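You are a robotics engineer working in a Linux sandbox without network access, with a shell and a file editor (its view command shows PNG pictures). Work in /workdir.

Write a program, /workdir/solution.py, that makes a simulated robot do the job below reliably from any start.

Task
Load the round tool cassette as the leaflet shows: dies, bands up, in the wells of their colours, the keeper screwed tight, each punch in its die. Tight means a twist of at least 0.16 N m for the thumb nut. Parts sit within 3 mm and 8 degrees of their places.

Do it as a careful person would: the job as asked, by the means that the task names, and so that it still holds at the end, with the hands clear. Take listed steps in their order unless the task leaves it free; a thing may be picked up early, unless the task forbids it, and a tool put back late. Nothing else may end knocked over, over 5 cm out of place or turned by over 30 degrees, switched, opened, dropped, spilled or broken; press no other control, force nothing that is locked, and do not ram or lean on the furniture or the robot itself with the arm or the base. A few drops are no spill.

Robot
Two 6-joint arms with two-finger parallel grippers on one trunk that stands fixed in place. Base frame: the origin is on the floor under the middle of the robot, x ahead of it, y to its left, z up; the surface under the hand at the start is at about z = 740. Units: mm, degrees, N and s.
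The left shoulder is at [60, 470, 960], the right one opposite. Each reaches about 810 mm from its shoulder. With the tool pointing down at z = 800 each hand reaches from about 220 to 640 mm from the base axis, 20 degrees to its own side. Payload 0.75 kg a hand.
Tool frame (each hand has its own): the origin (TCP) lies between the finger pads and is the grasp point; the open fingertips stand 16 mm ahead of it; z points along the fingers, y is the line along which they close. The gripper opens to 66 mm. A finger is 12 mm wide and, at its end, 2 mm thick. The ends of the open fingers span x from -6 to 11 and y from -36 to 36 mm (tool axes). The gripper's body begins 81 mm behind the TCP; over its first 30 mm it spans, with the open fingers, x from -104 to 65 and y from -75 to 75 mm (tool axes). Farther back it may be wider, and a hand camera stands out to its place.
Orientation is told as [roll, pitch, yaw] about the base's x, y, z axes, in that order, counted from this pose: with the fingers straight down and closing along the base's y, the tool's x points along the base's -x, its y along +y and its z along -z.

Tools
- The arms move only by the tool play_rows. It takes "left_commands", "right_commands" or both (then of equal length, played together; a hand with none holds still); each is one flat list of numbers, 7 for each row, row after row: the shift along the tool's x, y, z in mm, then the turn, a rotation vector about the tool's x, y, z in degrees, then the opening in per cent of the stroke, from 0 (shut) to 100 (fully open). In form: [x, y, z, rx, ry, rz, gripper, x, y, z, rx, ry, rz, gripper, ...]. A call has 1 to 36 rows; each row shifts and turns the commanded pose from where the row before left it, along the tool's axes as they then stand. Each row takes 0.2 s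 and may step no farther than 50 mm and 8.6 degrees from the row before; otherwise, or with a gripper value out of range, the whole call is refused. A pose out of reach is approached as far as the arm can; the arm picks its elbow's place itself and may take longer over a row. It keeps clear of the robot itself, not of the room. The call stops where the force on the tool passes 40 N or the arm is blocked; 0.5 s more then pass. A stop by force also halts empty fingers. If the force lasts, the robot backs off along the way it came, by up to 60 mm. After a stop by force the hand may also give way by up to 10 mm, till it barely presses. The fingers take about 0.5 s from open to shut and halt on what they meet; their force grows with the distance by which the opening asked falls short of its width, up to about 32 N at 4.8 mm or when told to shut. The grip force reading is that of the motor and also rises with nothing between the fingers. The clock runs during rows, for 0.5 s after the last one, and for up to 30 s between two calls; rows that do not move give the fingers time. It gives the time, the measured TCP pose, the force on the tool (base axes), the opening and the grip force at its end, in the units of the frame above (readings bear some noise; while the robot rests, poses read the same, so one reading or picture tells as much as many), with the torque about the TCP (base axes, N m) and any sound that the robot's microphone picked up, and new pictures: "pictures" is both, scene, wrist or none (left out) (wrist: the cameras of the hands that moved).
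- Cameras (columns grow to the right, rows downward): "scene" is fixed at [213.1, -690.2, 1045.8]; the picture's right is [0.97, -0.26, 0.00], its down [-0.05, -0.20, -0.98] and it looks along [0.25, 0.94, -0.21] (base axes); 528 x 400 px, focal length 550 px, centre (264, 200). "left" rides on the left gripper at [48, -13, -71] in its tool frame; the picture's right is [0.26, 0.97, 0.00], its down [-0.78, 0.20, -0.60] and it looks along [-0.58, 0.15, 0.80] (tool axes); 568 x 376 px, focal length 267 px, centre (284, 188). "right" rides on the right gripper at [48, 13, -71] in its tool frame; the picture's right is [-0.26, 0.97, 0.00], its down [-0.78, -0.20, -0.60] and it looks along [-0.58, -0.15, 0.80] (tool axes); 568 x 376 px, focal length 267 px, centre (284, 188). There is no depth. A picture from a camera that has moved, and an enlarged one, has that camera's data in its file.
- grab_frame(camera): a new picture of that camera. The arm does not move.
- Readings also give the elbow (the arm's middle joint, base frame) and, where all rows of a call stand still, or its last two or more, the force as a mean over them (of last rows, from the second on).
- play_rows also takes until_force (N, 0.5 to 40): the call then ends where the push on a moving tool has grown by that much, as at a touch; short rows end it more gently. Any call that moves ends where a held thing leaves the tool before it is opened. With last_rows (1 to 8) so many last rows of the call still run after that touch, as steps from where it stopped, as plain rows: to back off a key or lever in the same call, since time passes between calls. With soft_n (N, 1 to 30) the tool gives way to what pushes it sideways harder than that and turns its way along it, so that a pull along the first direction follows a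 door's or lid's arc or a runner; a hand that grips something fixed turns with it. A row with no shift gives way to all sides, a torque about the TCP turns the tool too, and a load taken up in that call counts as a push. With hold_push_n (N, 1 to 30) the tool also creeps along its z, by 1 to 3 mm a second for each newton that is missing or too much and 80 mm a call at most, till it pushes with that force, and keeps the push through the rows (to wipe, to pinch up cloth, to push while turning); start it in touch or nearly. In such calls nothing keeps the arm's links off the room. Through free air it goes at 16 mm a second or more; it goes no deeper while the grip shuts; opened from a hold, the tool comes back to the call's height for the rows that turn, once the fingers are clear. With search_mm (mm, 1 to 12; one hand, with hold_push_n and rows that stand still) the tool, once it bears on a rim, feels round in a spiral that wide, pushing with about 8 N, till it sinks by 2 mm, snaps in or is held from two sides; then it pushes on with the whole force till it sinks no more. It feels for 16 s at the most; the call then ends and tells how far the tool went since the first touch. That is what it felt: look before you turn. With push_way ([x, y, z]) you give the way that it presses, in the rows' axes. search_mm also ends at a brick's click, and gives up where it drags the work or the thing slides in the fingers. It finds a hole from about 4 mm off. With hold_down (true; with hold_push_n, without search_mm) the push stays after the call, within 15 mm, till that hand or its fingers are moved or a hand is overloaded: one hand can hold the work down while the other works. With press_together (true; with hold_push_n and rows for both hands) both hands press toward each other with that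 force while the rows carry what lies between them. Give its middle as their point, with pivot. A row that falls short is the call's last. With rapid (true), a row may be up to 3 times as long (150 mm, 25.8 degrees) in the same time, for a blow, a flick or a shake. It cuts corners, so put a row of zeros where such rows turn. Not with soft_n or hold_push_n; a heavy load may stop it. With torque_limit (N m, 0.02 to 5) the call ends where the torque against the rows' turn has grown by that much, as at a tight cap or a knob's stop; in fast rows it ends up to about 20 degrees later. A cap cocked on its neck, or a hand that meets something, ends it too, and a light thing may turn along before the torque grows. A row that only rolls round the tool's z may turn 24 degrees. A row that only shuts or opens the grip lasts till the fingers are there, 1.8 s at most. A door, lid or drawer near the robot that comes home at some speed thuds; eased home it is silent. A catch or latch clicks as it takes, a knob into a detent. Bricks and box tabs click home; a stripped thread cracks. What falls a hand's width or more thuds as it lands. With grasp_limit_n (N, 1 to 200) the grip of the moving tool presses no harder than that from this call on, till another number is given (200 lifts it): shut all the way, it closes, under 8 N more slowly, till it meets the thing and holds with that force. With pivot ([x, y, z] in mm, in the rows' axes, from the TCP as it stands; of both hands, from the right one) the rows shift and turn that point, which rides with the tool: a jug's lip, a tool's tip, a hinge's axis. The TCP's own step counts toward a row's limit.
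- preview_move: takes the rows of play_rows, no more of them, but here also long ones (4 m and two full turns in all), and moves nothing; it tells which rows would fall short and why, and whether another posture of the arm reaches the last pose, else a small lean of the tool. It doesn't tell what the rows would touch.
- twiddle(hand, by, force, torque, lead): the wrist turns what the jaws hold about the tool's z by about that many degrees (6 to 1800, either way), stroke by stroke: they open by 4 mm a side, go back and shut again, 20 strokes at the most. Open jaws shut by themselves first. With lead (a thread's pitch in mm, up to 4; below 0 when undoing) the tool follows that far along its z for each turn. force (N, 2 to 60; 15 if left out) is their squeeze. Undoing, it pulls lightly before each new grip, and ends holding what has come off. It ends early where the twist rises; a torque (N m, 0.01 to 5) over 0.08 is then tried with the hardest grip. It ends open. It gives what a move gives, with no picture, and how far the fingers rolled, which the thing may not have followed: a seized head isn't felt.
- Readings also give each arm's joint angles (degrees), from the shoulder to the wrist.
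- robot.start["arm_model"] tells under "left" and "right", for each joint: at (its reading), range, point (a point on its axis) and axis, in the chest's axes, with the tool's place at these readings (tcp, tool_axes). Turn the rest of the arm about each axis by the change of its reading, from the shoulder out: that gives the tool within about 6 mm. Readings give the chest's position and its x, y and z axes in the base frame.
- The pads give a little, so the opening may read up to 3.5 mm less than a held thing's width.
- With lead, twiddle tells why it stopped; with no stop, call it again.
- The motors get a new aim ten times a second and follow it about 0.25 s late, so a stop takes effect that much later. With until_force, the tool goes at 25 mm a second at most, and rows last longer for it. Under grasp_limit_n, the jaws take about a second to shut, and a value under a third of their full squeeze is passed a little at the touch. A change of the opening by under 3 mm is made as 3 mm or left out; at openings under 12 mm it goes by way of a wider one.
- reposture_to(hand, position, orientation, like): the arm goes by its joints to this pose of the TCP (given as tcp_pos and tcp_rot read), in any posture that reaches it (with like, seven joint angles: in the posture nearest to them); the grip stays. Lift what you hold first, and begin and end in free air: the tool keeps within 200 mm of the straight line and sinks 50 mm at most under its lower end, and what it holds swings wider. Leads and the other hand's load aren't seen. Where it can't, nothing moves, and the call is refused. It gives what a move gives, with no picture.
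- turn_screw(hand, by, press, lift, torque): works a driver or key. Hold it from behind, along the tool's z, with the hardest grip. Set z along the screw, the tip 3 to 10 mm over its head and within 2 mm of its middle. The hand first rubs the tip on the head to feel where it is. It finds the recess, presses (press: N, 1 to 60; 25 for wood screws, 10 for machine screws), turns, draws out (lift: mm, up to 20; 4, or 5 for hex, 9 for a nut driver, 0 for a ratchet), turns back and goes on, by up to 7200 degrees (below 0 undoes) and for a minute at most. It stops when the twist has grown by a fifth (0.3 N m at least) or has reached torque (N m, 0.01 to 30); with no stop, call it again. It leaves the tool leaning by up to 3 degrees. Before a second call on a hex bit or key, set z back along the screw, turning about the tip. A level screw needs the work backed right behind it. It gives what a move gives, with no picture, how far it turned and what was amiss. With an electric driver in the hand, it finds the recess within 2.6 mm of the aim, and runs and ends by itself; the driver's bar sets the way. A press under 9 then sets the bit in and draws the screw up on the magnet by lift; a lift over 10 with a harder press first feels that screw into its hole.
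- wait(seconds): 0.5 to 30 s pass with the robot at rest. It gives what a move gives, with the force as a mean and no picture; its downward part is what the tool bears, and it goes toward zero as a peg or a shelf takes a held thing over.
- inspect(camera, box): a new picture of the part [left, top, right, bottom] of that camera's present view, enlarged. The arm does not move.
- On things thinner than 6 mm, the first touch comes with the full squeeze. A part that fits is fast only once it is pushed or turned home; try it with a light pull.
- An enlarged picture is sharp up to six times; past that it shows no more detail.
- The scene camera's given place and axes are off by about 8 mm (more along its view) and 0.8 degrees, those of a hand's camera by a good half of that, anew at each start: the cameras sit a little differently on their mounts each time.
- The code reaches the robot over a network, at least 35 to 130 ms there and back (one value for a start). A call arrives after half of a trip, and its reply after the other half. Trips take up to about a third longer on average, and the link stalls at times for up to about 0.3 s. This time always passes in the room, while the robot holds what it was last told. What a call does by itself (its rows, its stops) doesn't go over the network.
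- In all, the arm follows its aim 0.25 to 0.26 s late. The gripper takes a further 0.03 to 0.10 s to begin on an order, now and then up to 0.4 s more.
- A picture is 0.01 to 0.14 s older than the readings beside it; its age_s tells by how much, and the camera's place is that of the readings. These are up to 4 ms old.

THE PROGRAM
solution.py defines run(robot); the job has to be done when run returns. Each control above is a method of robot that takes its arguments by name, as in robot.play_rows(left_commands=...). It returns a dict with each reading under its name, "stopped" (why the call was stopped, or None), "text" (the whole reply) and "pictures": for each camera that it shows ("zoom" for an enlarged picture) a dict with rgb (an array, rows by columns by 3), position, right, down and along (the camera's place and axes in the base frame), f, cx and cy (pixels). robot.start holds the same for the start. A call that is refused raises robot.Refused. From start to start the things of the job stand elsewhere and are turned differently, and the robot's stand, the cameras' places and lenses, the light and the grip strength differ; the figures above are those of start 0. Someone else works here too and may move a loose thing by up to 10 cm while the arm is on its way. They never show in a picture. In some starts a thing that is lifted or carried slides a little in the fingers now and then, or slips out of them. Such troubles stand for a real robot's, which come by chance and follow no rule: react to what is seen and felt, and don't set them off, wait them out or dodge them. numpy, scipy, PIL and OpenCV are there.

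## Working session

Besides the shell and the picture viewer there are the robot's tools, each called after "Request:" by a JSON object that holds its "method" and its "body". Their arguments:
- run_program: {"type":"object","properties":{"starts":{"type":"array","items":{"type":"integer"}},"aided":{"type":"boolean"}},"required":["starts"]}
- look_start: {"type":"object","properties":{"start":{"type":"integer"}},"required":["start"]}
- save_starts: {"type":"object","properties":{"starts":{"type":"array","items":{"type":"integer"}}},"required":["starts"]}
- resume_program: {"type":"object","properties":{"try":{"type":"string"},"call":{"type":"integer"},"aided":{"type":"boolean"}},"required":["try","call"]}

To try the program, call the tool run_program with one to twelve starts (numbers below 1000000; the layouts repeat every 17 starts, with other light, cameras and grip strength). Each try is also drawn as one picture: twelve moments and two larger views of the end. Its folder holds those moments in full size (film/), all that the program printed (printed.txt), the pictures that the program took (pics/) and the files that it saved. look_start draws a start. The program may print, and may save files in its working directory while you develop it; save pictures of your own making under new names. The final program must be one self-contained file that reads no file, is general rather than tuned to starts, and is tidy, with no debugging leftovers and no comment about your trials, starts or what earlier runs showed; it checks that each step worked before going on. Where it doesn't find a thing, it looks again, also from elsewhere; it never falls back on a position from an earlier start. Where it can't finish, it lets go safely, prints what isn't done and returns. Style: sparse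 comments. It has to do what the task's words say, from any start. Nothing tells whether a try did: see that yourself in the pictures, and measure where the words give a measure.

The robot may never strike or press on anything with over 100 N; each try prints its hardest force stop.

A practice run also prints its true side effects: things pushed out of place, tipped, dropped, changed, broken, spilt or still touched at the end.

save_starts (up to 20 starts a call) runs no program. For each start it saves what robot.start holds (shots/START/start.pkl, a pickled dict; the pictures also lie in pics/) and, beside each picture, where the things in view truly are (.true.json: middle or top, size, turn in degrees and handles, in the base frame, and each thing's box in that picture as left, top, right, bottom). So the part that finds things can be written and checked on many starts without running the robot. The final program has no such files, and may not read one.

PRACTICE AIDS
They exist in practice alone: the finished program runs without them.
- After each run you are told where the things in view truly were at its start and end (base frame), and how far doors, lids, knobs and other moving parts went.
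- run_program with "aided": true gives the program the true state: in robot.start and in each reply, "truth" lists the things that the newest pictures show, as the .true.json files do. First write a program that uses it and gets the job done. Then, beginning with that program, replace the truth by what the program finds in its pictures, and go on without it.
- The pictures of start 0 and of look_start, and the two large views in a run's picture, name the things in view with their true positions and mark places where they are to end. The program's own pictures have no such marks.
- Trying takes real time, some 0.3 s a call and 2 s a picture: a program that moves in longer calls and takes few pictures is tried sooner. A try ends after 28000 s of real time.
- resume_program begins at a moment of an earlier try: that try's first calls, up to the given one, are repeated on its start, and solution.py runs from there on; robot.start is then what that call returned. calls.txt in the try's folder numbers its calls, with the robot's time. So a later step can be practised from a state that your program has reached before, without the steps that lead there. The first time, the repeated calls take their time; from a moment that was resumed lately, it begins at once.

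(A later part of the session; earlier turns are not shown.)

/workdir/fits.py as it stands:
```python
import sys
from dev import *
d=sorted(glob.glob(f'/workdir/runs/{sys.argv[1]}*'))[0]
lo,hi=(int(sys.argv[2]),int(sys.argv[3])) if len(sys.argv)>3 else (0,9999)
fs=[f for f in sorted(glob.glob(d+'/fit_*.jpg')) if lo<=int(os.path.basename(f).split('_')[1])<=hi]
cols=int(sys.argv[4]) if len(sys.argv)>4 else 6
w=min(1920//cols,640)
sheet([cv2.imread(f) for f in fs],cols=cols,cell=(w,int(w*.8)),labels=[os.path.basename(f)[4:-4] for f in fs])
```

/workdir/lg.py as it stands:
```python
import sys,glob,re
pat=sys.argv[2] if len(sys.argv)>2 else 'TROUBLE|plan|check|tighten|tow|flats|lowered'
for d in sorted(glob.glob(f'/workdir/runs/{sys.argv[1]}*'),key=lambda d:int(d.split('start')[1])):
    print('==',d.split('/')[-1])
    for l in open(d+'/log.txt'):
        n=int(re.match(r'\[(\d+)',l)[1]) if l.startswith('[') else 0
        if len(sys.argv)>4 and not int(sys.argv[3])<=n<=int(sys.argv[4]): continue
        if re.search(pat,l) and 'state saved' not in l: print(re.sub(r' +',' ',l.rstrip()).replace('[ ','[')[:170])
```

Request:
{"method": "run_program", "body": {"starts": [109,110,111,112,113,114,115,116,132,133,124,122], "aided": true}}

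```text
start 109: the program ran to its end; ended at 535 s after 360 calls; force stops 0; side effects: none; picture: runs/032_start109/film.png
truly, at the start (base frame, mm): cassette base middle [378.0, 126.0, 769.0], turned -100.0 degrees; red upsetting die middle [317.0, 356.0, 753.0], turned -41.0 degrees; red upsetting punch middle [529.0, 167.0, 771.0], turned 178.0 degrees; yellow hexagon die middle [396.0, 297.0, 753.0], turned -2.0 degrees; yellow hexagon punch middle [531.0, 113.0, 771.0], turned -125.0 degrees; blue piercing die middle [503.0, 328.0, 753.0], turned -164.0 degrees; blue piercing punch middle [257.0, -130.0, 771.0], turned -76.0 degrees; keeper disc middle [392.0, -38.0, 748.0], turned -1.0 degrees; thumb nut middle [286.0, -7.0, 748.0], turned -115.0 degrees; punch stand middle [510.0, -35.0, 752.0], turned -90.0 degrees; carbide segment middle [345.0, -287.0, 754.0], turned 110.0 degrees; carbide segment middle [410.0, -287.0, 754.0], turned -110.0 degrees; carbide segment middle [475.0, -287.0, 754.0], turned 40.0 degrees; carbide segment middle [345.0, -345.0, 754.0], turned -10.0 degrees; carbide segment middle [410.0, -345.0, 754.0], turned 10.0 degrees; carbide segment middle [475.0, -345.0, 754.0], turned 175.0 degrees
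truly, at the end (base frame, mm): cassette base middle [376.0, 127.0, 769.0], turned -103.0 degrees; red upsetting die middle [408.0, 120.0, 759.0], turned -62.0 degrees; red upsetting punch middle [408.0, 120.0, 787.0], turned -165.0 degrees; yellow hexagon die middle [366.0, 158.0, 759.0], turned -13.0 degrees; yellow hexagon punch middle [366.0, 159.0, 787.0], turned -133.0 degrees; blue piercing die middle [354.0, 103.0, 759.0], turned 152.0 degrees; blue piercing punch middle [354.0, 103.0, 787.0], turned -130.0 degrees; keeper disc middle [376.0, 127.0, 780.0], turned 16.0 degrees; thumb nut middle [376.0, 127.0, 797.0], turned -99.0 degrees; carbide segment middle [345.0, -345.0, 754.0], turned -10.0 degrees; flanged casing middle [415.0, -470.0, 757.0], turned -90.0 degrees; carbide segment middle [410.0, -345.0, 754.0], turned 10.0 degrees; carbide segment middle [345.0, -287.0, 754.0], turned 110.0 degrees; carbide segment middle [410.0, -287.0, 754.0], turned -110.0 degrees; clamp ring middle [415.0, -595.0, 748.0], turned -70.0 degrees; carbide segment middle [475.0, -345.0, 754.0], turned 175.0 degrees
left hand: stopped in row 5 (left hand): the held thing left the tool; the commanded pose is now the measured one
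left hand: stopped in row 5 (left hand): the held thing left the tool; the commanded pose is now the measured one
The wrist reads a twist of 0.31 N m at the nut.
The cassette is loaded.

start 110: the program ran to its end; ended at 594 s after 370 calls; force stops 0; side effects: none; picture: runs/032_start110/film.png
truly, at the start (base frame, mm): cassette base middle [383.0, 29.0, 769.0], turned 94.0 degrees; red upsetting die middle [511.0, 175.0, 753.0], turned -127.0 degrees; red upsetting punch middle [423.0, 154.0, 771.0], turned 45.0 degrees; yellow hexagon die middle [519.0, 271.0, 753.0], turned 125.0 degrees; yellow hexagon punch middle [587.0, -174.0, 771.0], turned -79.0 degrees; blue piercing die middle [349.0, 282.0, 753.0], turned 101.0 degrees; blue piercing punch middle [595.0, -216.0, 771.0], turned -73.0 degrees; keeper disc middle [353.0, -140.0, 748.0], turned -177.0 degrees; thumb nut middle [257.0, -57.0, 748.0], turned -54.0 degrees; carbide segment middle [345.0, -337.0, 754.0], turned 110.0 degrees; carbide segment middle [410.0, -337.0, 754.0], turned -110.0 degrees; carbide segment middle [475.0, -337.0, 754.0], turned 40.0 degrees; carbide segment middle [345.0, -395.0, 754.0], turned -10.0 degrees; carbide segment middle [410.0, -395.0, 754.0], turned 10.0 degrees; punch stand middle [510.0, -85.0, 752.0], turned -90.0 degrees; carbide segment middle [475.0, -395.0, 754.0], turned 175.0 degrees
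truly, at the end (base frame, mm): cassette base middle [378.0, 36.0, 769.0], turned 88.0 degrees; red upsetting die middle [346.0, 37.0, 759.0], turned -97.0 degrees; red upsetting punch middle [346.0, 37.0, 787.0], turned 44.0 degrees; yellow hexagon die middle [394.0, 7.0, 759.0], turned 119.0 degrees; yellow hexagon punch middle [394.0, 7.0, 787.0], turned -60.0 degrees; blue piercing die middle [396.0, 63.0, 759.0], turned 49.0 degrees; blue piercing punch middle [396.0, 63.0, 787.0], turned -56.0 degrees; keeper disc middle [379.0, 36.0, 780.0], turned -153.0 degrees; thumb nut middle [378.0, 36.0, 797.0], turned -53.0 degrees; carbide segment middle [345.0, -395.0, 754.0], turned -10.0 degrees; carbide segment middle [345.0, -337.0, 754.0], turned 110.0 degrees; carbide segment middle [410.0, -395.0, 754.0], turned 10.0 degrees; flanged casing middle [415.0, -520.0, 757.0], turned -90.0 degrees; carbide segment middle [475.0, -395.0, 754.0], turned 175.0 degrees; carbide segment middle [475.0, -337.0, 754.0], turned 40.0 degrees; clamp ring middle [415.0, -645.0, 748.0], turned -70.0 degrees
The wrist reads a twist of 0.33 N m at the nut.
right hand: stopped in row 5 (right hand): the held thing left the tool; the commanded pose is now the measured one
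right hand: stopped in row 5 (right hand): the held thing left the tool; the commanded pose is now the measured one
The cassette is loaded.

start 111: the program ran to its end; ended at 499 s after 325 calls; force stops 0; side effects: none; picture: runs/032_start111/film.png
truly, at the start (base frame, mm): cassette base middle [350.0, -37.0, 769.0], turned 36.0 degrees; red upsetting die middle [511.0, 141.0, 753.0], turned 86.0 degrees; red upsetting punch middle [572.0, -12.0, 771.0], turned -166.0 degrees; yellow hexagon die middle [576.0, 137.0, 753.0], turned 60.0 degrees; yellow hexagon punch middle [450.0, 149.0, 771.0], turned 113.0 degrees; blue piercing die middle [516.0, 10.0, 753.0], turned 107.0 degrees; blue piercing punch middle [459.0, 47.0, 771.0], turned 166.0 degrees; keeper disc middle [311.0, -214.0, 748.0], turned -103.0 degrees; thumb nut middle [511.0, -345.0, 748.0], turned 149.0 degrees; punch stand middle [510.0, -185.0, 752.0], turned -90.0 degrees; carbide segment middle [345.0, -437.0, 754.0], turned 110.0 degrees; carbide segment middle [410.0, -437.0, 754.0], turned -110.0 degrees; carbide segment middle [475.0, -437.0, 754.0], turned 40.0 degrees; carbide segment middle [345.0, -495.0, 754.0], turned -10.0 degrees; carbide segment middle [410.0, -495.0, 754.0], turned 10.0 degrees
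truly, at the end (base frame, mm): cassette base middle [350.0, -37.0, 769.0], turned 36.0 degrees; red upsetting die middle [331.0, -10.0, 759.0], turned 87.0 degrees; red upsetting punch middle [331.0, -10.0, 787.0], turned -111.0 degrees; yellow hexagon die middle [336.0, -67.0, 759.0], turned 6.0 degrees; yellow hexagon punch middle [336.0, -67.0, 787.0], turned 66.0 degrees; blue piercing die middle [383.0, -34.0, 759.0], turned 137.0 degrees; blue piercing punch middle [382.0, -34.0, 787.0], turned -169.0 degrees; keeper disc middle [350.0, -37.0, 780.0], turned -85.0 degrees; thumb nut middle [350.0, -37.0, 797.0], turned 147.0 degrees; carbide segment middle [345.0, -437.0, 754.0], turned 110.0 degrees; carbide segment middle [345.0, -495.0, 754.0], turned -10.0 degrees; carbide segment middle [410.0, -437.0, 754.0], turned -110.0 degrees; carbide segment middle [410.0, -495.0, 754.0], turned 10.0 degrees; carbide segment middle [475.0, -437.0, 754.0], turned 40.0 degrees; carbide segment middle [475.0, -495.0, 754.0], turned 175.0 degrees; flanged casing middle [415.0, -620.0, 757.0], turned -90.0 degrees
The wrist reads a twist of 0.35 N m at the nut.
The cassette is loaded.

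start 112: the program ran to its end; ended at 492 s after 317 calls; force stops 0; side effects: none; picture: runs/032_start112/film.png
truly, at the start (base frame, mm): cassette base middle [349.0, 143.0, 769.0], turned -10.0 degrees; red upsetting die middle [416.0, 282.0, 753.0], turned -108.0 degrees; red upsetting punch middle [582.0, 161.0, 771.0], turned 6.0 degrees; yellow hexagon die middle [499.0, 262.0, 753.0], turned 17.0 degrees; yellow hexagon punch middle [646.0, 129.0, 771.0], turned 156.0 degrees; blue piercing die middle [520.0, 109.0, 753.0], turned 134.0 degrees; blue piercing punch middle [455.0, 63.0, 771.0], turned 49.0 degrees; keeper disc middle [349.0, -121.0, 748.0], turned 104.0 degrees; thumb nut middle [456.0, -18.0, 748.0], turned -76.0 degrees; carbide segment middle [395.0, -287.0, 754.0], turned 110.0 degrees; punch stand middle [560.0, -35.0, 752.0], turned -90.0 degrees; carbide segment middle [460.0, -287.0, 754.0], turned -110.0 degrees; carbide segment middle [395.0, -345.0, 754.0], turned -10.0 degrees; carbide segment middle [525.0, -287.0, 754.0], turned 40.0 degrees; carbide segment middle [460.0, -345.0, 754.0], turned 10.0 degrees; carbide segment middle [525.0, -345.0, 754.0], turned 175.0 degrees
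truly, at the end (base frame, mm): cassette base middle [348.0, 144.0, 769.0], turned -10.0 degrees; red upsetting die middle [354.0, 176.0, 759.0], turned -152.0 degrees; red upsetting punch middle [354.0, 176.0, 787.0], turned -3.0 degrees; yellow hexagon die middle [317.0, 132.0, 759.0], turned 81.0 degrees; yellow hexagon punch middle [317.0, 132.0, 787.0], turned 21.0 degrees; blue piercing die middle [374.0, 122.0, 759.0], turned 141.0 degrees; blue piercing punch middle [374.0, 122.0, 787.0], turned 49.0 degrees; keeper disc middle [348.0, 143.0, 780.0], turned 110.0 degrees; thumb nut middle [348.0, 144.0, 797.0], turned -52.0 degrees; carbide segment middle [395.0, -345.0, 754.0], turned -10.0 degrees; carbide segment middle [395.0, -287.0, 754.0], turned 110.0 degrees; flanged casing middle [465.0, -470.0, 757.0], turned -90.0 degrees; carbide segment middle [460.0, -345.0, 754.0], turned 10.0 degrees; carbide segment middle [460.0, -287.0, 754.0], turned -110.0 degrees; clamp ring middle [465.0, -595.0, 748.0], turned -70.0 degrees; carbide segment middle [525.0, -345.0, 754.0], turned 175.0 degrees
The wrist reads a twist of 0.31 N m at the nut.
The cassette is loaded.

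start 113: the program ran to its end; ended at 553 s after 364 calls; force stops 0; side effects: none; picture: runs/032_start113/film.png
truly, at the start (base frame, mm): cassette base middle [443.0, 100.0, 769.0], turned -175.0 degrees; red upsetting die middle [436.0, 248.0, 753.0], turned -88.0 degrees; red upsetting punch middle [495.0, -57.0, 771.0], turned -49.0 degrees; yellow hexagon die middle [329.0, 236.0, 753.0], turned -61.0 degrees; yellow hexagon punch middle [627.0, -57.0, 771.0], turned -33.0 degrees; blue piercing die middle [509.0, 260.0, 753.0], turned 14.0 degrees; blue piercing punch middle [290.0, 40.0, 771.0], turned -135.0 degrees; keeper disc middle [590.0, 94.0, 748.0], turned -97.0 degrees; thumb nut middle [420.0, -26.0, 748.0], turned -10.0 degrees; carbide segment middle [395.0, -337.0, 754.0], turned 110.0 degrees; carbide segment middle [460.0, -337.0, 754.0], turned -110.0 degrees; carbide segment middle [395.0, -395.0, 754.0], turned -10.0 degrees; punch stand middle [560.0, -85.0, 752.0], turned -90.0 degrees; carbide segment middle [525.0, -337.0, 754.0], turned 40.0 degrees; carbide segment middle [460.0, -395.0, 754.0], turned 10.0 degrees; carbide segment middle [525.0, -395.0, 754.0], turned 175.0 degrees
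truly, at the end (base frame, mm): cassette base middle [443.0, 101.0, 769.0], turned -176.0 degrees; red upsetting die middle [445.0, 68.0, 759.0], turned -110.0 degrees; red upsetting punch middle [445.0, 68.0, 787.0], turned -40.0 degrees; yellow hexagon die middle [470.0, 119.0, 759.0], turned -26.0 degrees; yellow hexagon punch middle [471.0, 119.0, 787.0], turned 94.0 degrees; blue piercing die middle [413.0, 116.0, 759.0], turned 19.0 degrees; blue piercing punch middle [413.0, 116.0, 787.0], turned -117.0 degrees; keeper disc middle [443.0, 101.0, 780.0], turned -56.0 degrees; thumb nut middle [443.0, 101.0, 797.0], turned -49.0 degrees; carbide segment middle [395.0, -395.0, 754.0], turned -10.0 degrees; carbide segment middle [395.0, -337.0, 754.0], turned 110.0 degrees; carbide segment middle [460.0, -395.0, 754.0], turned 10.0 degrees; flanged casing middle [465.0, -520.0, 757.0], turned -90.0 degrees; carbide segment middle [460.0, -337.0, 754.0], turned -110.0 degrees; carbide segment middle [525.0, -395.0, 754.0], turned 175.0 degrees; carbide segment middle [525.0, -337.0, 754.0], turned 40.0 degrees
The wrist reads a twist of 0.34 N m at the nut.
The cassette is loaded.

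start 114: the program ran to its end; ended at 613 s after 412 calls; force stops 0; side effects: none; picture: runs/032_start114/film.png
truly, at the start (base frame, mm): cassette base middle [521.0, 158.0, 769.0], turned -175.0 degrees; red upsetting die middle [481.0, 354.0, 753.0], turned 165.0 degrees; red upsetting punch middle [315.0, 84.0, 771.0], turned -38.0 degrees; yellow hexagon die middle [389.0, 182.0, 753.0], turned 53.0 degrees; yellow hexagon punch middle [428.0, -5.0, 771.0], turned 31.0 degrees; blue piercing die middle [279.0, 145.0, 753.0], turned -46.0 degrees; blue piercing punch middle [573.0, -96.0, 771.0], turned 89.0 degrees; keeper disc middle [306.0, -117.0, 748.0], turned 124.0 degrees; thumb nut middle [376.0, 78.0, 748.0], turned 36.0 degrees; carbide segment middle [345.0, -287.0, 754.0], turned 110.0 degrees; punch stand middle [510.0, -35.0, 752.0], turned -90.0 degrees; carbide segment middle [410.0, -287.0, 754.0], turned -110.0 degrees; carbide segment middle [345.0, -345.0, 754.0], turned -10.0 degrees; carbide segment middle [475.0, -287.0, 754.0], turned 40.0 degrees; carbide segment middle [410.0, -345.0, 754.0], turned 10.0 degrees
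truly, at the end (base frame, mm): cassette base middle [518.0, 160.0, 769.0], turned -177.0 degrees; red upsetting punch middle [520.0, 127.0, 787.0], turned -44.0 degrees; yellow hexagon die middle [546.0, 178.0, 759.0], turned -27.0 degrees; yellow hexagon punch middle [546.0, 177.0, 787.0], turned 93.0 degrees; blue piercing die middle [488.0, 175.0, 759.0], turned -26.0 degrees; blue piercing punch middle [488.0, 175.0, 787.0], turned 119.0 degrees; keeper disc middle [518.0, 160.0, 780.0], turned -177.0 degrees; thumb nut middle [518.0, 160.0, 797.0], turned 44.0 degrees; carbide segment middle [345.0, -345.0, 754.0], turned -10.0 degrees; flanged casing middle [415.0, -470.0, 757.0], turned -90.0 degrees; carbide segment middle [345.0, -287.0, 754.0], turned 110.0 degrees; carbide segment middle [410.0, -345.0, 754.0], turned 10.0 degrees; carbide segment middle [410.0, -287.0, 754.0], turned -110.0 degrees; clamp ring middle [415.0, -595.0, 748.0], turned -70.0 degrees; carbide segment middle [475.0, -345.0, 754.0], turned 175.0 degrees; carbide segment middle [475.0, -287.0, 754.0], turned 40.0 degrees
The wrist reads a twist of 0.29 N m at the nut.
The cassette is loaded.

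start 115: the program ran to its end; ended at 561 s after 363 calls; force stops 0; side effects: none; picture: runs/032_start115/film.png
truly, at the start (base frame, mm): cassette base middle [555.0, 68.0, 769.0], turned 110.0 degrees; red upsetting die middle [406.0, 63.0, 753.0], turned -155.0 degrees; red upsetting punch middle [565.0, -253.0, 771.0], turned -66.0 degrees; yellow hexagon die middle [290.0, 74.0, 753.0], turned 132.0 degrees; yellow hexagon punch middle [367.0, -102.0, 771.0], turned -19.0 degrees; blue piercing die middle [350.0, 300.0, 753.0], turned -161.0 degrees; blue piercing punch middle [498.0, -173.0, 771.0], turned -111.0 degrees; keeper disc middle [366.0, -192.0, 748.0], turned -173.0 degrees; thumb nut middle [372.0, 202.0, 748.0], turned 122.0 degrees; punch stand middle [560.0, -135.0, 752.0], turned -90.0 degrees; carbide segment middle [395.0, -387.0, 754.0], turned 110.0 degrees; carbide segment middle [460.0, -387.0, 754.0], turned -110.0 degrees; carbide segment middle [395.0, -445.0, 754.0], turned -10.0 degrees; carbide segment middle [525.0, -387.0, 754.0], turned 40.0 degrees
truly, at the end (base frame, mm): cassette base middle [502.0, 111.0, 769.0], turned 106.0 degrees; red upsetting die middle [470.0, 102.0, 759.0], turned -131.0 degrees; red upsetting punch middle [470.0, 102.0, 787.0], turned -70.0 degrees; yellow hexagon die middle [526.0, 88.0, 759.0], turned -104.0 degrees; yellow hexagon punch middle [526.0, 88.0, 787.0], turned 16.0 degrees; blue piercing die middle [509.0, 143.0, 759.0], turned 84.0 degrees; blue piercing punch middle [509.0, 143.0, 787.0], turned -102.0 degrees; keeper disc middle [502.0, 111.0, 780.0], turned -134.0 degrees; thumb nut middle [502.0, 111.0, 797.0], turned 134.0 degrees;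 carbide segment middle [395.0, -445.0, 754.0], turned -10.0 degrees; carbide segment middle [395.0, -387.0, 754.0], turned 110.0 degrees; carbide segment middle [460.0, -445.0, 754.0], turned 10.0 degrees; carbide segment middle [460.0, -387.0, 754.0], turned -110.0 degrees; flanged casing middle [465.0, -570.0, 757.0], turned -90.0 degrees; carbide segment middle [525.0, -445.0, 754.0], turned 175.0 degrees; carbide segment middle [525.0, -387.0, 754.0], turned 40.0 degrees
The wrist reads a twist of 0.31 N m at the nut.
The cassette is loaded.

start 116: the program ran to its end; ended at 735 s after 476 calls; force stops 0; side effects: none; picture: runs/032_start116/film.png
truly, at the start (base frame, mm): cassette base middle [430.0, 64.0, 769.0], turned 97.0 degrees; red upsetting die middle [303.0, 124.0, 753.0], turned 157.0 degrees; red upsetting punch middle [552.0, 54.0, 771.0], turned 16.0 degrees; yellow hexagon die middle [549.0, 213.0, 753.0], turned 72.0 degrees; yellow hexagon punch middle [583.0, -120.0, 771.0], turned -61.0 degrees; blue piercing die middle [606.0, 46.0, 753.0], turned -172.0 degrees; blue piercing punch middle [457.0, -135.0, 749.0], turned -117.0 degrees; keeper disc middle [344.0, -105.0, 748.0], turned -121.0 degrees; thumb nut middle [454.0, -249.0, 748.0], turned 77.0 degrees; carbide segment middle [345.0, -387.0, 754.0], turned 110.0 degrees; carbide segment middle [410.0, -387.0, 754.0], turned -110.0 degrees; carbide segment middle [475.0, -387.0, 754.0], turned 40.0 degrees; punch stand middle [516.0, -128.0, 752.0], turned -96.0 degrees; carbide segment middle [345.0, -445.0, 754.0], turned -10.0 degrees; carbide segment middle [410.0, -445.0, 754.0], turned 10.0 degrees; carbide segment middle [475.0, -445.0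, 754.0], turned 175.0 degrees
truly, at the end (base frame, mm): cassette base middle [422.0, 71.0, 769.0], turned 91.0 degrees; red upsetting die middle [390.0, 70.0, 759.0], turned -166.0 degrees; red upsetting punch middle [390.0, 70.0, 787.0], turned 20.0 degrees; yellow hexagon die middle [439.0, 42.0, 759.0], turned 60.0 degrees; yellow hexagon punch middle [439.0, 42.0, 787.0], turned 0.0 degrees; blue piercing die middle [439.0, 99.0, 759.0], turned 71.0 degrees; blue piercing punch middle [439.0, 99.0, 787.0], turned 144.0 degrees; keeper disc middle [423.0, 70.0, 780.0], turned -149.0 degrees; thumb nut middle [422.0, 71.0, 797.0], turned 138.0 degrees; carbide segment middle [345.0, -445.0, 754.0], turned -10.0 degrees; carbide segment middle [345.0, -387.0, 754.0], turned 110.0 degrees; carbide segment middle [410.0, -445.0, 754.0], turned 10.0 degrees; carbide segment middle [410.0, -387.0, 754.0], turned -110.0 degrees; flanged casing middle [415.0, -570.0, 757.0], turned -90.0 degrees; carbide segment middle [475.0, -445.0, 754.0], turned 175.0 degrees; carbide segment middle [475.0, -387.0, 754.0], turned 40.0 degrees
the yellow die is not where it was
The wrist reads a twist of 0.33 N m at the nut.
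The cassette is loaded.

start 132: the program ran to its end; ended at 610 s after 402 calls; force stops 0; side effects: none; picture: runs/032_start132/film.png
truly, at the start (base frame, mm): cassette base middle [555.0, 68.0, 769.0], turned 110.0 degrees; red upsetting die middle [406.0, 63.0, 753.0], turned -155.0 degrees; red upsetting punch middle [565.0, -253.0, 771.0], turned -66.0 degrees; yellow hexagon die middle [290.0, 74.0, 753.0], turned 132.0 degrees; yellow hexagon punch middle [367.0, -102.0, 771.0], turned -19.0 degrees; blue piercing die middle [350.0, 300.0, 753.0], turned -161.0 degrees; blue piercing punch middle [498.0, -173.0, 771.0], turned -111.0 degrees; keeper disc middle [366.0, -192.0, 748.0], turned -173.0 degrees; thumb nut middle [372.0, 202.0, 748.0], turned 122.0 degrees; carbide segment middle [395.0, -387.0, 754.0], turned 110.0 degrees; punch stand middle [560.0, -135.0, 752.0], turned -90.0 degrees; leaflet middle [750.0, 7.0, 873.0], turned -92.0 degrees; carbide segment middle [395.0, -445.0, 754.0], turned -10.0 degrees; carbide segment middle [525.0, -387.0, 754.0], turned 40.0 degrees; carbide segment middle [460.0, -445.0, 754.0], turned 10.0 degrees
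truly, at the end (base frame, mm): cassette base middle [505.0, 109.0, 769.0], turned 109.0 degrees; red upsetting die middle [474.0, 99.0, 759.0], turned -121.0 degrees; red upsetting punch middle [474.0, 98.0, 787.0], turned 3.0 degrees; yellow hexagon die middle [530.0, 87.0, 759.0], turned -101.0 degrees; yellow hexagon punch middle [530.0, 87.0, 787.0], turned 19.0 degrees; blue piercing die middle [512.0, 141.0, 759.0], turned 95.0 degrees; blue piercing punch middle [512.0, 141.0, 787.0], turned -92.0 degrees; keeper disc middle [505.0, 109.0, 780.0], turned -130.0 degrees; thumb nut middle [505.0, 109.0, 797.0], turned 124.0 degrees; carbide segment middle [395.0, -445.0, 754.0], turned -10.0 degrees; carbide segment middle [395.0, -387.0, 754.0], turned 110.0 degrees; carbide segment middle [460.0, -445.0, 754.0], turned 10.0 degrees; carbide segment middle [460.0, -387.0, 754.0], turned -110.0 degrees; flanged casing middle [465.0, -570.0, 757.0], turned -90.0 degrees; carbide segment middle [525.0, -445.0, 754.0], turned 175.0 degrees; carbide segment middle [525.0, -387.0, 754.0], turned 40.0 degrees
The wrist reads a twist of 0.32 N m at the nut.
The cassette is loaded.

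start 133: the program ran to its end; ended at 720 s after 473 calls; force stops 0; side effects: none; picture: runs/032_start133/film.png
truly, at the start (base frame, mm): cassette base middle [430.0, 64.0, 769.0], turned 97.0 degrees; red upsetting die middle [303.0, 124.0, 753.0], turned 157.0 degrees; red upsetting punch middle [552.0, 54.0, 771.0], turned 16.0 degrees; yellow hexagon die middle [549.0, 212.0, 753.0], turned 72.0 degrees; yellow hexagon punch middle [583.0, -121.0, 771.0], turned -61.0 degrees; blue piercing die middle [606.0, 46.0, 753.0], turned -172.0 degrees; blue piercing punch middle [457.0, -135.0, 749.0], turned -117.0 degrees; keeper disc middle [344.0, -105.0, 748.0], turned -121.0 degrees; thumb nut middle [454.0, -249.0, 748.0], turned 77.0 degrees; punch stand middle [515.0, -129.0, 752.0], turned -96.0 degrees; carbide segment middle [345.0, -387.0, 754.0], turned 110.0 degrees; carbide segment middle [410.0, -387.0, 754.0], turned -110.0 degrees; carbide segment middle [475.0, -387.0, 754.0], turned 40.0 degrees; carbide segment middle [345.0, -445.0, 754.0], turned -10.0 degrees; carbide segment middle [410.0, -445.0, 754.0], turned 10.0 degrees; carbide segment middle [475.0, -445.0, 754.0], turned 175.0 degrees
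truly, at the end (base frame, mm): cassette base middle [428.0, 65.0, 769.0], turned 96.0 degrees; red upsetting die middle [396.0, 62.0, 759.0], turned -162.0 degrees; red upsetting punch middle [396.0, 62.0, 787.0], turned 36.0 degrees; yellow hexagon die middle [447.0, 38.0, 759.0], turned 66.0 degrees; yellow hexagon punch middle [448.0, 38.0, 787.0], turned 6.0 degrees; blue piercing die middle [442.0, 95.0, 759.0], turned -67.0 degrees; blue piercing punch middle [442.0, 95.0, 787.0], turned 145.0 degrees; keeper disc middle [429.0, 65.0, 780.0], turned -145.0 degrees; thumb nut middle [428.0, 65.0, 797.0], turned 136.0 degrees; carbide segment middle [345.0, -445.0, 754.0], turned -10.0 degrees; carbide segment middle [345.0, -387.0, 754.0], turned 110.0 degrees; carbide segment middle [410.0, -445.0, 754.0], turned 10.0 degrees; carbide segment middle [410.0, -387.0, 754.0], turned -110.0 degrees; flanged casing middle [415.0, -570.0, 757.0], turned -90.0 degrees; carbide segment middle [475.0, -445.0, 754.0], turned 175.0 degrees; carbide segment middle [475.0, -387.0, 754.0], turned 40.0 degrees
left hand: stopped in row 5 (left hand): the held thing left the tool; the commanded pose is now the measured one
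the yellow die is not where it was
the blue die is not where it was
The wrist reads a twist of 0.31 N m at the nut.
left hand: stopped in row 5 (left hand): the held thing left the tool; the commanded pose is now the measured one
The cassette is loaded.

start 124: the program ran to its end; ended at 535 s after 344 calls; force stops 0; side effects: none; picture: runs/032_start124/film.png
truly, at the start (base frame, mm): cassette base middle [490.0, 58.0, 769.0], turned -91.0 degrees; red upsetting die middle [403.0, 274.0, 753.0], turned -59.0 degrees; red upsetting punch middle [535.0, -35.0, 771.0], turned 68.0 degrees; yellow hexagon die middle [547.0, 220.0, 753.0], turned 98.0 degrees; yellow hexagon punch middle [635.0, -66.0, 749.0], turned 135.0 degrees; blue piercing die middle [321.0, 139.0, 753.0], turned -144.0 degrees; blue piercing punch middle [527.0, 151.0, 771.0], turned -65.0 degrees; keeper disc middle [366.0, -212.0, 748.0], turned 141.0 degrees; thumb nut middle [333.0, 24.0, 748.0], turned 5.0 degrees; punch stand middle [601.0, -167.0, 752.0], turned -75.0 degrees; carbide segment middle [395.0, -387.0, 754.0], turned 110.0 degrees; carbide segment middle [460.0, -387.0, 754.0], turned -110.0 degrees; carbide segment middle [525.0, -387.0, 754.0], turned 40.0 degrees; carbide segment middle [395.0, -445.0, 754.0], turned -10.0 degrees; leaflet middle [767.0, -12.0, 873.0], turned -92.0 degrees; carbide segment middle [460.0, -445.0, 754.0], turned 10.0 degrees
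truly, at the end (base frame, mm): cassette base middle [466.0, 81.0, 769.0], turned -92.0 degrees; red upsetting die middle [499.0, 79.0, 759.0], turned 14.0 degrees; red upsetting punch middle [499.0, 79.0, 787.0], turned 88.0 degrees; yellow hexagon die middle [451.0, 110.0, 759.0], turned 116.0 degrees; yellow hexagon punch middle [451.0, 110.0, 787.0], turned 176.0 degrees; blue piercing die middle [448.0, 53.0, 759.0], turned -166.0 degrees; blue piercing punch middle [449.0, 53.0, 787.0], turned -104.0 degrees; keeper disc middle [466.0, 81.0, 780.0], turned 148.0 degrees; thumb nut middle [466.0, 81.0, 797.0], turned 28.0 degrees; carbide segment middle [395.0, -445.0, 754.0], turned -10.0 degrees; carbide segment middle [395.0, -387.0, 754.0], turned 110.0 degrees; carbide segment middle [460.0, -445.0, 754.0], turned 10.0 degrees; carbide segment middle [460.0, -387.0, 754.0], turned -110.0 degrees; flanged casing middle [465.0, -570.0, 757.0], turned -90.0 degrees; carbide segment middle [525.0, -445.0, 754.0], turned 175.0 degrees; carbide segment middle [525.0, -387.0, 754.0], turned 40.0 degrees
The wrist reads a twist of 0.32 N m at the nut.
The cassette is loaded.

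start 122: the program ran to its end; ended at 623 s after 401 calls; force stops 0; side effects: none; picture: runs/032_start122/film.png
truly, at the start (base frame, mm): cassette base middle [484.0, 333.0, 769.0], turned 0.0 degrees; red upsetting die middle [301.0, 233.0, 753.0], turned -171.0 degrees; red upsetting punch middle [505.0, -184.0, 771.0], turned 100.0 degrees; yellow hexagon die middle [336.0, 141.0, 753.0], turned 47.0 degrees; yellow hexagon punch middle [426.0, 191.0, 771.0], turned -128.0 degrees; blue piercing die middle [486.0, 127.0, 753.0], turned -72.0 degrees; blue piercing punch middle [422.0, -117.0, 771.0], turned -150.0 degrees; keeper disc middle [452.0, 5.0, 748.0], turned -75.0 degrees; thumb nut middle [559.0, 148.0, 748.0], turned 147.0 degrees; carbide segment middle [395.0, -287.0, 754.0], turned 110.0 degrees; punch stand middle [560.0, -35.0, 752.0], turned -90.0 degrees; carbide segment middle [460.0, -287.0, 754.0], turned -110.0 degrees; carbide segment middle [395.0, -345.0, 754.0], turned -10.0 degrees; carbide segment middle [525.0, -287.0, 754.0], turned 40.0 degrees; carbide segment middle [460.0, -345.0, 754.0], turned 10.0 degrees
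truly, at the end (base frame, mm): cassette base middle [481.0, 334.0, 769.0], turned -1.0 degrees; red upsetting die middle [482.0, 367.0, 759.0], turned 148.0 degrees; red upsetting punch middle [482.0, 367.0, 787.0], turned 119.0 degrees; yellow hexagon die middle [452.0, 318.0, 759.0], turned 89.0 degrees; yellow hexagon punch middle [453.0, 318.0, 787.0], turned -91.0 degrees; blue piercing die middle [509.0, 317.0, 759.0], turned -88.0 degrees; blue piercing punch middle [510.0, 317.0, 787.0], turned -106.0 degrees; keeper disc middle [481.0, 334.0, 780.0], turned -2.0 degrees; thumb nut middle [481.0, 334.0, 797.0], turned -41.0 degrees; carbide segment middle [395.0, -345.0, 754.0], turned -10.0 degrees; carbide segment middle [395.0, -287.0, 754.0], turned 110.0 degrees; flanged casing middle [465.0, -470.0, 757.0], turned -90.0 degrees; carbide segment middle [460.0, -345.0, 754.0], turned 10.0 degrees; carbide segment middle [460.0, -287.0, 754.0], turned -110.0 degrees; clamp ring middle [465.0, -595.0, 748.0], turned -70.0 degrees; carbide segment middle [525.0, -345.0, 754.0], turned 175.0 degrees
the red die is not where it was
The wrist reads a twist of 0.36 N m at the nut.
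The cassette is loaded.
```

```bash
cd /workdir; python3 lg.py 032 'TROUBLE|rummage|tow |slid|tighten' | cut -c1-150
```

```text
== 032_start109
[119 146s] TROUBLE left hand: stopped in row 5 (left hand): the held thing left the tool; the commanded pose is now the measured one
[131 164s] TROUBLE left hand: stopped in row 5 (left hand): the held thing left the tool; the commanded pose is now the measured one
[268 418s] tighten [0.16 0.28 0.31 0.28 0.32 0.29 0.29 0.28 0.28] 0.2920610256229626 -67.32037821676217 29.0 33.0
[282 432s] tighten [0.26 0.26 0.21 0.3 0.32 0.3 0.29 0.34] plenty -143.93490394985295 28.8 32.8
== 032_start110
[230 382s] tighten [0.24 0.29 0.29 0.31 0.38] plenty -75.11709010128551 29.0 33.0
[292 473s] TROUBLE right hand: stopped in row 5 (right hand): the held thing left the tool; the commanded pose is now the measured one
[311 502s] TROUBLE right hand: stopped in row 5 (right hand): the held thing left the tool; the commanded pose is now the measured one
[329 524s] rummage blue punch 0.53 [640.5 -279.01 748.68 -71.39 -56.88 -2.52] -1.6 True
== 032_start111
[229 364s] tighten [0.24 0.32 0.36 0.37] plenty -78.20751885872828 29.1 29.7
== 032_start112
[234 387s] tighten [0.18 0.21 0.23 0.22 0.22 0.22 0.27 0.3 0.29] 0.2503132586922186 -77.85346178204148 28.8 32.5
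[245 398s] tighten [0.32 0.27 0.3 0.35 0.24 0.35] plenty -147.22063031573072 29.2 32.9
== 032_start113
[256 400s] tighten [0.19 0.26 0.23 0.33 0.28 0.39] plenty -78.7642085140712 29.0 29.6
== 032_start114
[255 413s] tighten [0.25 0.24 0.24 0.22 0.25 0.13 0.28 0.3 0.32] 0.2489252383648408 -60.52089549384464 29.1 28.4
[269 428s] tighten [0.25 0.19 0.25 0.28 0.26 0.3 0.34 0.29 0.28] 0.29097586019333255 -139.749538943049 29.1 29.2
== 032_start115
[178 238s] tow [-49.79 41.78 0. ] [-49.79 41.78 0. ] [0. 0. 0.] [-18.5, 14.1, 3.5]
[179 241s] tow [-49.79 41.78 0. ] [-6.1 6.61 0. ] [-43.7 35.17 -0.64] [18.5, -16.4, 1.0]
[180 244s] tow [-49.79 41.78 0. ] [1.67 -0.16 0. ] [-51.47 41.95 -1.38] [18.9, -18.0, -0.6]
[265 427s] tighten [0.25 0.25 0.31 0.37 0.26] plenty -80.82897954025398 29.1 32.0
== 032_start116
[105 127s] TROUBLE the yellow die is not where it was
[118 145s] rummage yellow die 0.62 [623.61 146.63 741.5 -0.18 -0.24 -18.5 ] 2.4 True
[119 145s] rummage yellow die 0.31 [452.45 47.44 774.79 138.45 -16.51 5. ] 5.0 True
[122 152s] rummage yellow die 0.64 [623.41 146.88 741.37 -0.11 -0.1 -17.19] 2.3 True
[125 157s] rummage yellow die 0.64 [623.15 146.29 741.64 -0.2 -0.05 -17.48] 2.6 True
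[128 162s] rummage yellow die 0.66 [624.02 146.28 741.14 -0.15 -0.46 -15.67] 2.0 True
[133 169s] rummage yellow die 0.38 [442.57 45.13 765.85 32.64 127.73 -25.73] -3.0 True
[134 169s] rummage yellow die 0.36 [442.93 47.32 773.91 102.08 95.52 -13.52] 3.9 True
[137 174s] rummage yellow die 0.68 [622.8 147.13 741.78 -0.07 -0.14 -17.78] 2.7 True
[144 186s] rummage yellow die 0.34 [443.9 30.69 768.13 -73.8 113.58 8.21] -1.5 True
[164 216s] rummage yellow die 0.44 [389.23 57.74 767.1 -13.35 -19.22 3.9 ] 21.3 True
[167 220s] rummage yellow die 0.35 [425.93 94.19 782.9 138.49 42.57 36.02] 13.0 True
[168 220s] rummage yellow die 0.67 [397.42 59.35 746.02 0.94 -0.36 27.32] 6.7 True
[171 224s] rummage yellow die 0.65 [623.22 147.15 740.91 0.13 -0.53 -17.06] 1.7 True
[357 564s] tighten [0.23 0.3 0.29 0.34 0.37] plenty -76.20660323260151 28.8 32.8
== 032_start122
[60 71s] TROUBLE the red die is not where it was
[280 456s] tighten [0.15 0.17 0.2 0.17 0.27 0.36 0.29 0.42] plenty -84.23906265681711 29.0 32.7
== 032_start124
[158 214s] tow [-22.98 19.28 0. ] [-22.98 19.28 0. ] [0. 0. 0.] [5.0, -5.1, 5.8]
[159 216s] tow [-22.98 19.28 0. ] [-5.61 1.23 0. ] [-17.37 18.05 -0.79] [20.3, -20.2, 2.5]
[160 219s] tow [-22.98 19.28 0. ] [-1.81 -2.23 0. ] [-21.17 21.52 -0.71] [20.8, -18.3, 4.2]
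[230 376s] tighten [0.26 0.31 0.33 0.27 0.36] plenty -81.2532495313782 29.1 31.0
== 032_start132
[203 269s] tow [-49.79 41.78 0. ] [-49.79 41.78 0. ] [0. 0. 0.] [-18.7, 15.9, 2.6]
[204 271s] tow [-49.79 41.78 0. ] [-6.06 5.41 0. ] [-43.73 36.37 -0.79] [18.8, -16.6, 0.9]
[205 274s] tow [-49.79 41.78 0. ] [-0.38 0.86 0. ] [-49.41 40.92 -0.64] [20.1, -17.0, 0.3]
[300 470s] tighten [0.24 0.29 0.35 0.32] plenty -74.55927056110092 29.2 32.6
== 032_start133
[75 87s] TROUBLE left hand: stopped in row 5 (left hand): the held thing left the tool; the commanded pose is now the measured one
[119 141s] TROUBLE the yellow die is not where it was
[157 192s] TROUBLE the blue die is not where it was
[352 544s] tighten [0.22 0.3 0.27 0.34 0.28 0.3 0.36] plenty -78.93396214445181 28.8 32.9
[381 593s] TROUBLE left hand: stopped in row 5 (left hand): the held thing left the tool; the commanded pose is now the measured one
```

View /workdir/runs/032_start114/film.png

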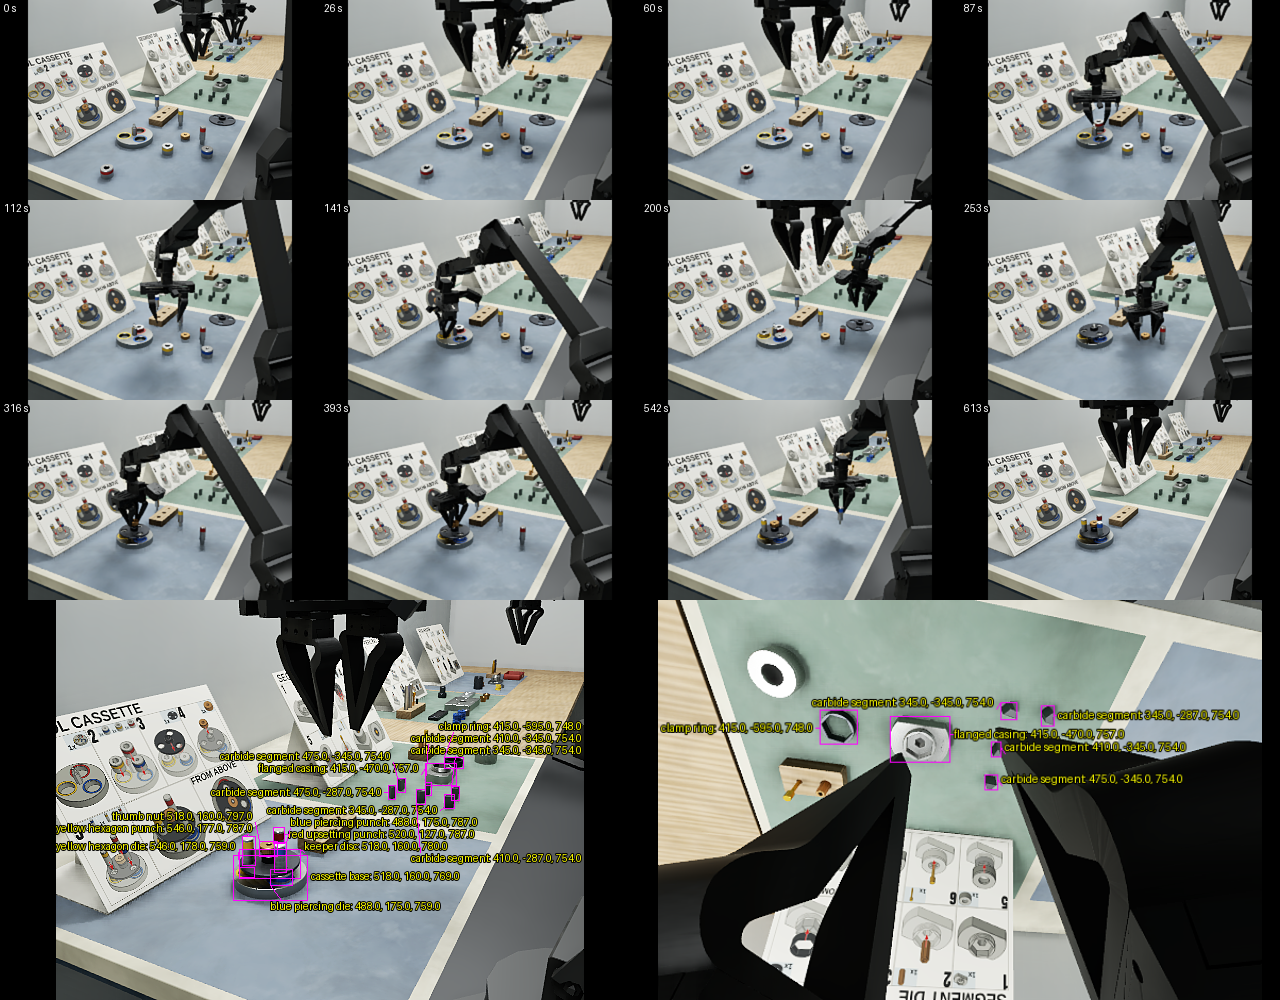

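```bash
cd /workdir && python3 lg.py 032_start116 'confirm|distinct|rummage|TRUTH yellow die|judge|fit yellow|plan' 100 185 | cut -c1-170; python3 fits.py 032_start116 106 128 4
```

```text
== 032_start116
[100 120s] judge red die [0.11 0.03 -0.66 0.56 0.2 0.01] True
[100 120s] plan yellow die left cost 1.9 lean 20 yaw -47 open 56.0 rest None
[102 124s] fit yellow die 0 0.66 miss [-0.36 0.1 0.27 -0.02 0.01 0.81] surprise 0.6
[104 127s] fit yellow die 0 0.0 miss [-0.31 -0.42 -0. 0. -0.01 -0. ] surprise 0.5
[105 127s] fit yellow die 0 0.0 miss [0.45 -0.11 0.18 0. 0. 0.01] surprise 0.4
[107 131s] TRUTH yellow die [624.0, 148.0, 753.0] 74.0 0 | believed lost 0 [0. 0. 13.] 0
[118 145s] rummage yellow die 0.62 [623.61 146.63 741.5 -0.18 -0.24 -18.5 ] 2.4 True
[118 145s] distinct yellow die 48 70
[119 145s] rummage yellow die 0.31 [452.45 47.44 774.79 138.45 -16.51 5. ] 5.0 True
[122 152s] rummage yellow die 0.64 [623.41 146.88 741.37 -0.11 -0.1 -17.19] 2.3 True
[122 152s] distinct yellow die 46 69
[125 157s] rummage yellow die 0.64 [623.15 146.29 741.64 -0.2 -0.05 -17.48] 2.6 True
[125 157s] distinct yellow die 46 70
[128 162s] rummage yellow die 0.66 [624.02 146.28 741.14 -0.15 -0.46 -15.67] 2.0 True
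[128 162s] distinct yellow die 56 72
[133 169s] rummage yellow die 0.38 [442.57 45.13 765.85 32.64 127.73 -25.73] -3.0 True
[134 169s] rummage yellow die 0.36 [442.93 47.32 773.91 102.08 95.52 -13.52] 3.9 True
[137 174s] rummage yellow die 0.68 [622.8 147.13 741.78 -0.07 -0.14 -17.78] 2.7 True
[137 174s] distinct yellow die 30 40
[141 183s] confirm yellow die [(0.8, 0)] [625.41 147.34 740. -16.99]
[144 186s] rummage yellow die 0.34 [443.9 30.69 768.13 -73.8 113.58 8.21] -1.5 True
[164 216s] rummage yellow die 0.44 [389.23 57.74 767.1 -13.35 -19.22 3.9 ] 21.3 True
[167 220s] rummage yellow die 0.35 [425.93 94.19 782.9 138.49 42.57 36.02] 13.0 True
[168 220s] rummage yellow die 0.67 [397.42 59.35 746.02 0.94 -0.36 27.32] 6.7 True
[168 220s] distinct yellow die 0 51
[171 224s] rummage yellow die 0.65 [623.22 147.15 740.91 0.13 -0.53 -17.06] 1.7 True
[171 224s] distinct yellow die 55 72
[175 234s] confirm yellow die [(0.72, 0), (0.21, 90), (0.24, 180)] [623.5 146.47 740. -17.19]
[175 234s] distinct yellow die 58 72
[175 234s] fit yellow die 0 0.72 miss [-0.82 -0.99 0.76 0.07 -0.17 0. ] surprise 0.4
[175 234s] TRUTH yellow die [624.0, 148.0, 753.0] 74.0 0 | believed loose 0 [625.21 147.51 753.02] -17
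[175 234s] plan yellow die left cost 2.3 lean 25 yaw -37 open 56.0 rest None
[178 245s] fit yellow die 0 0.65 miss [1.12 1.1 0. 0.29 -0.03 0.29] surprise 0.6
[180 246s] fit yellow die 0 0.72 miss [0.11 0.24 0.32 -0.14 0.07 -0.21] surprise 1.0
```

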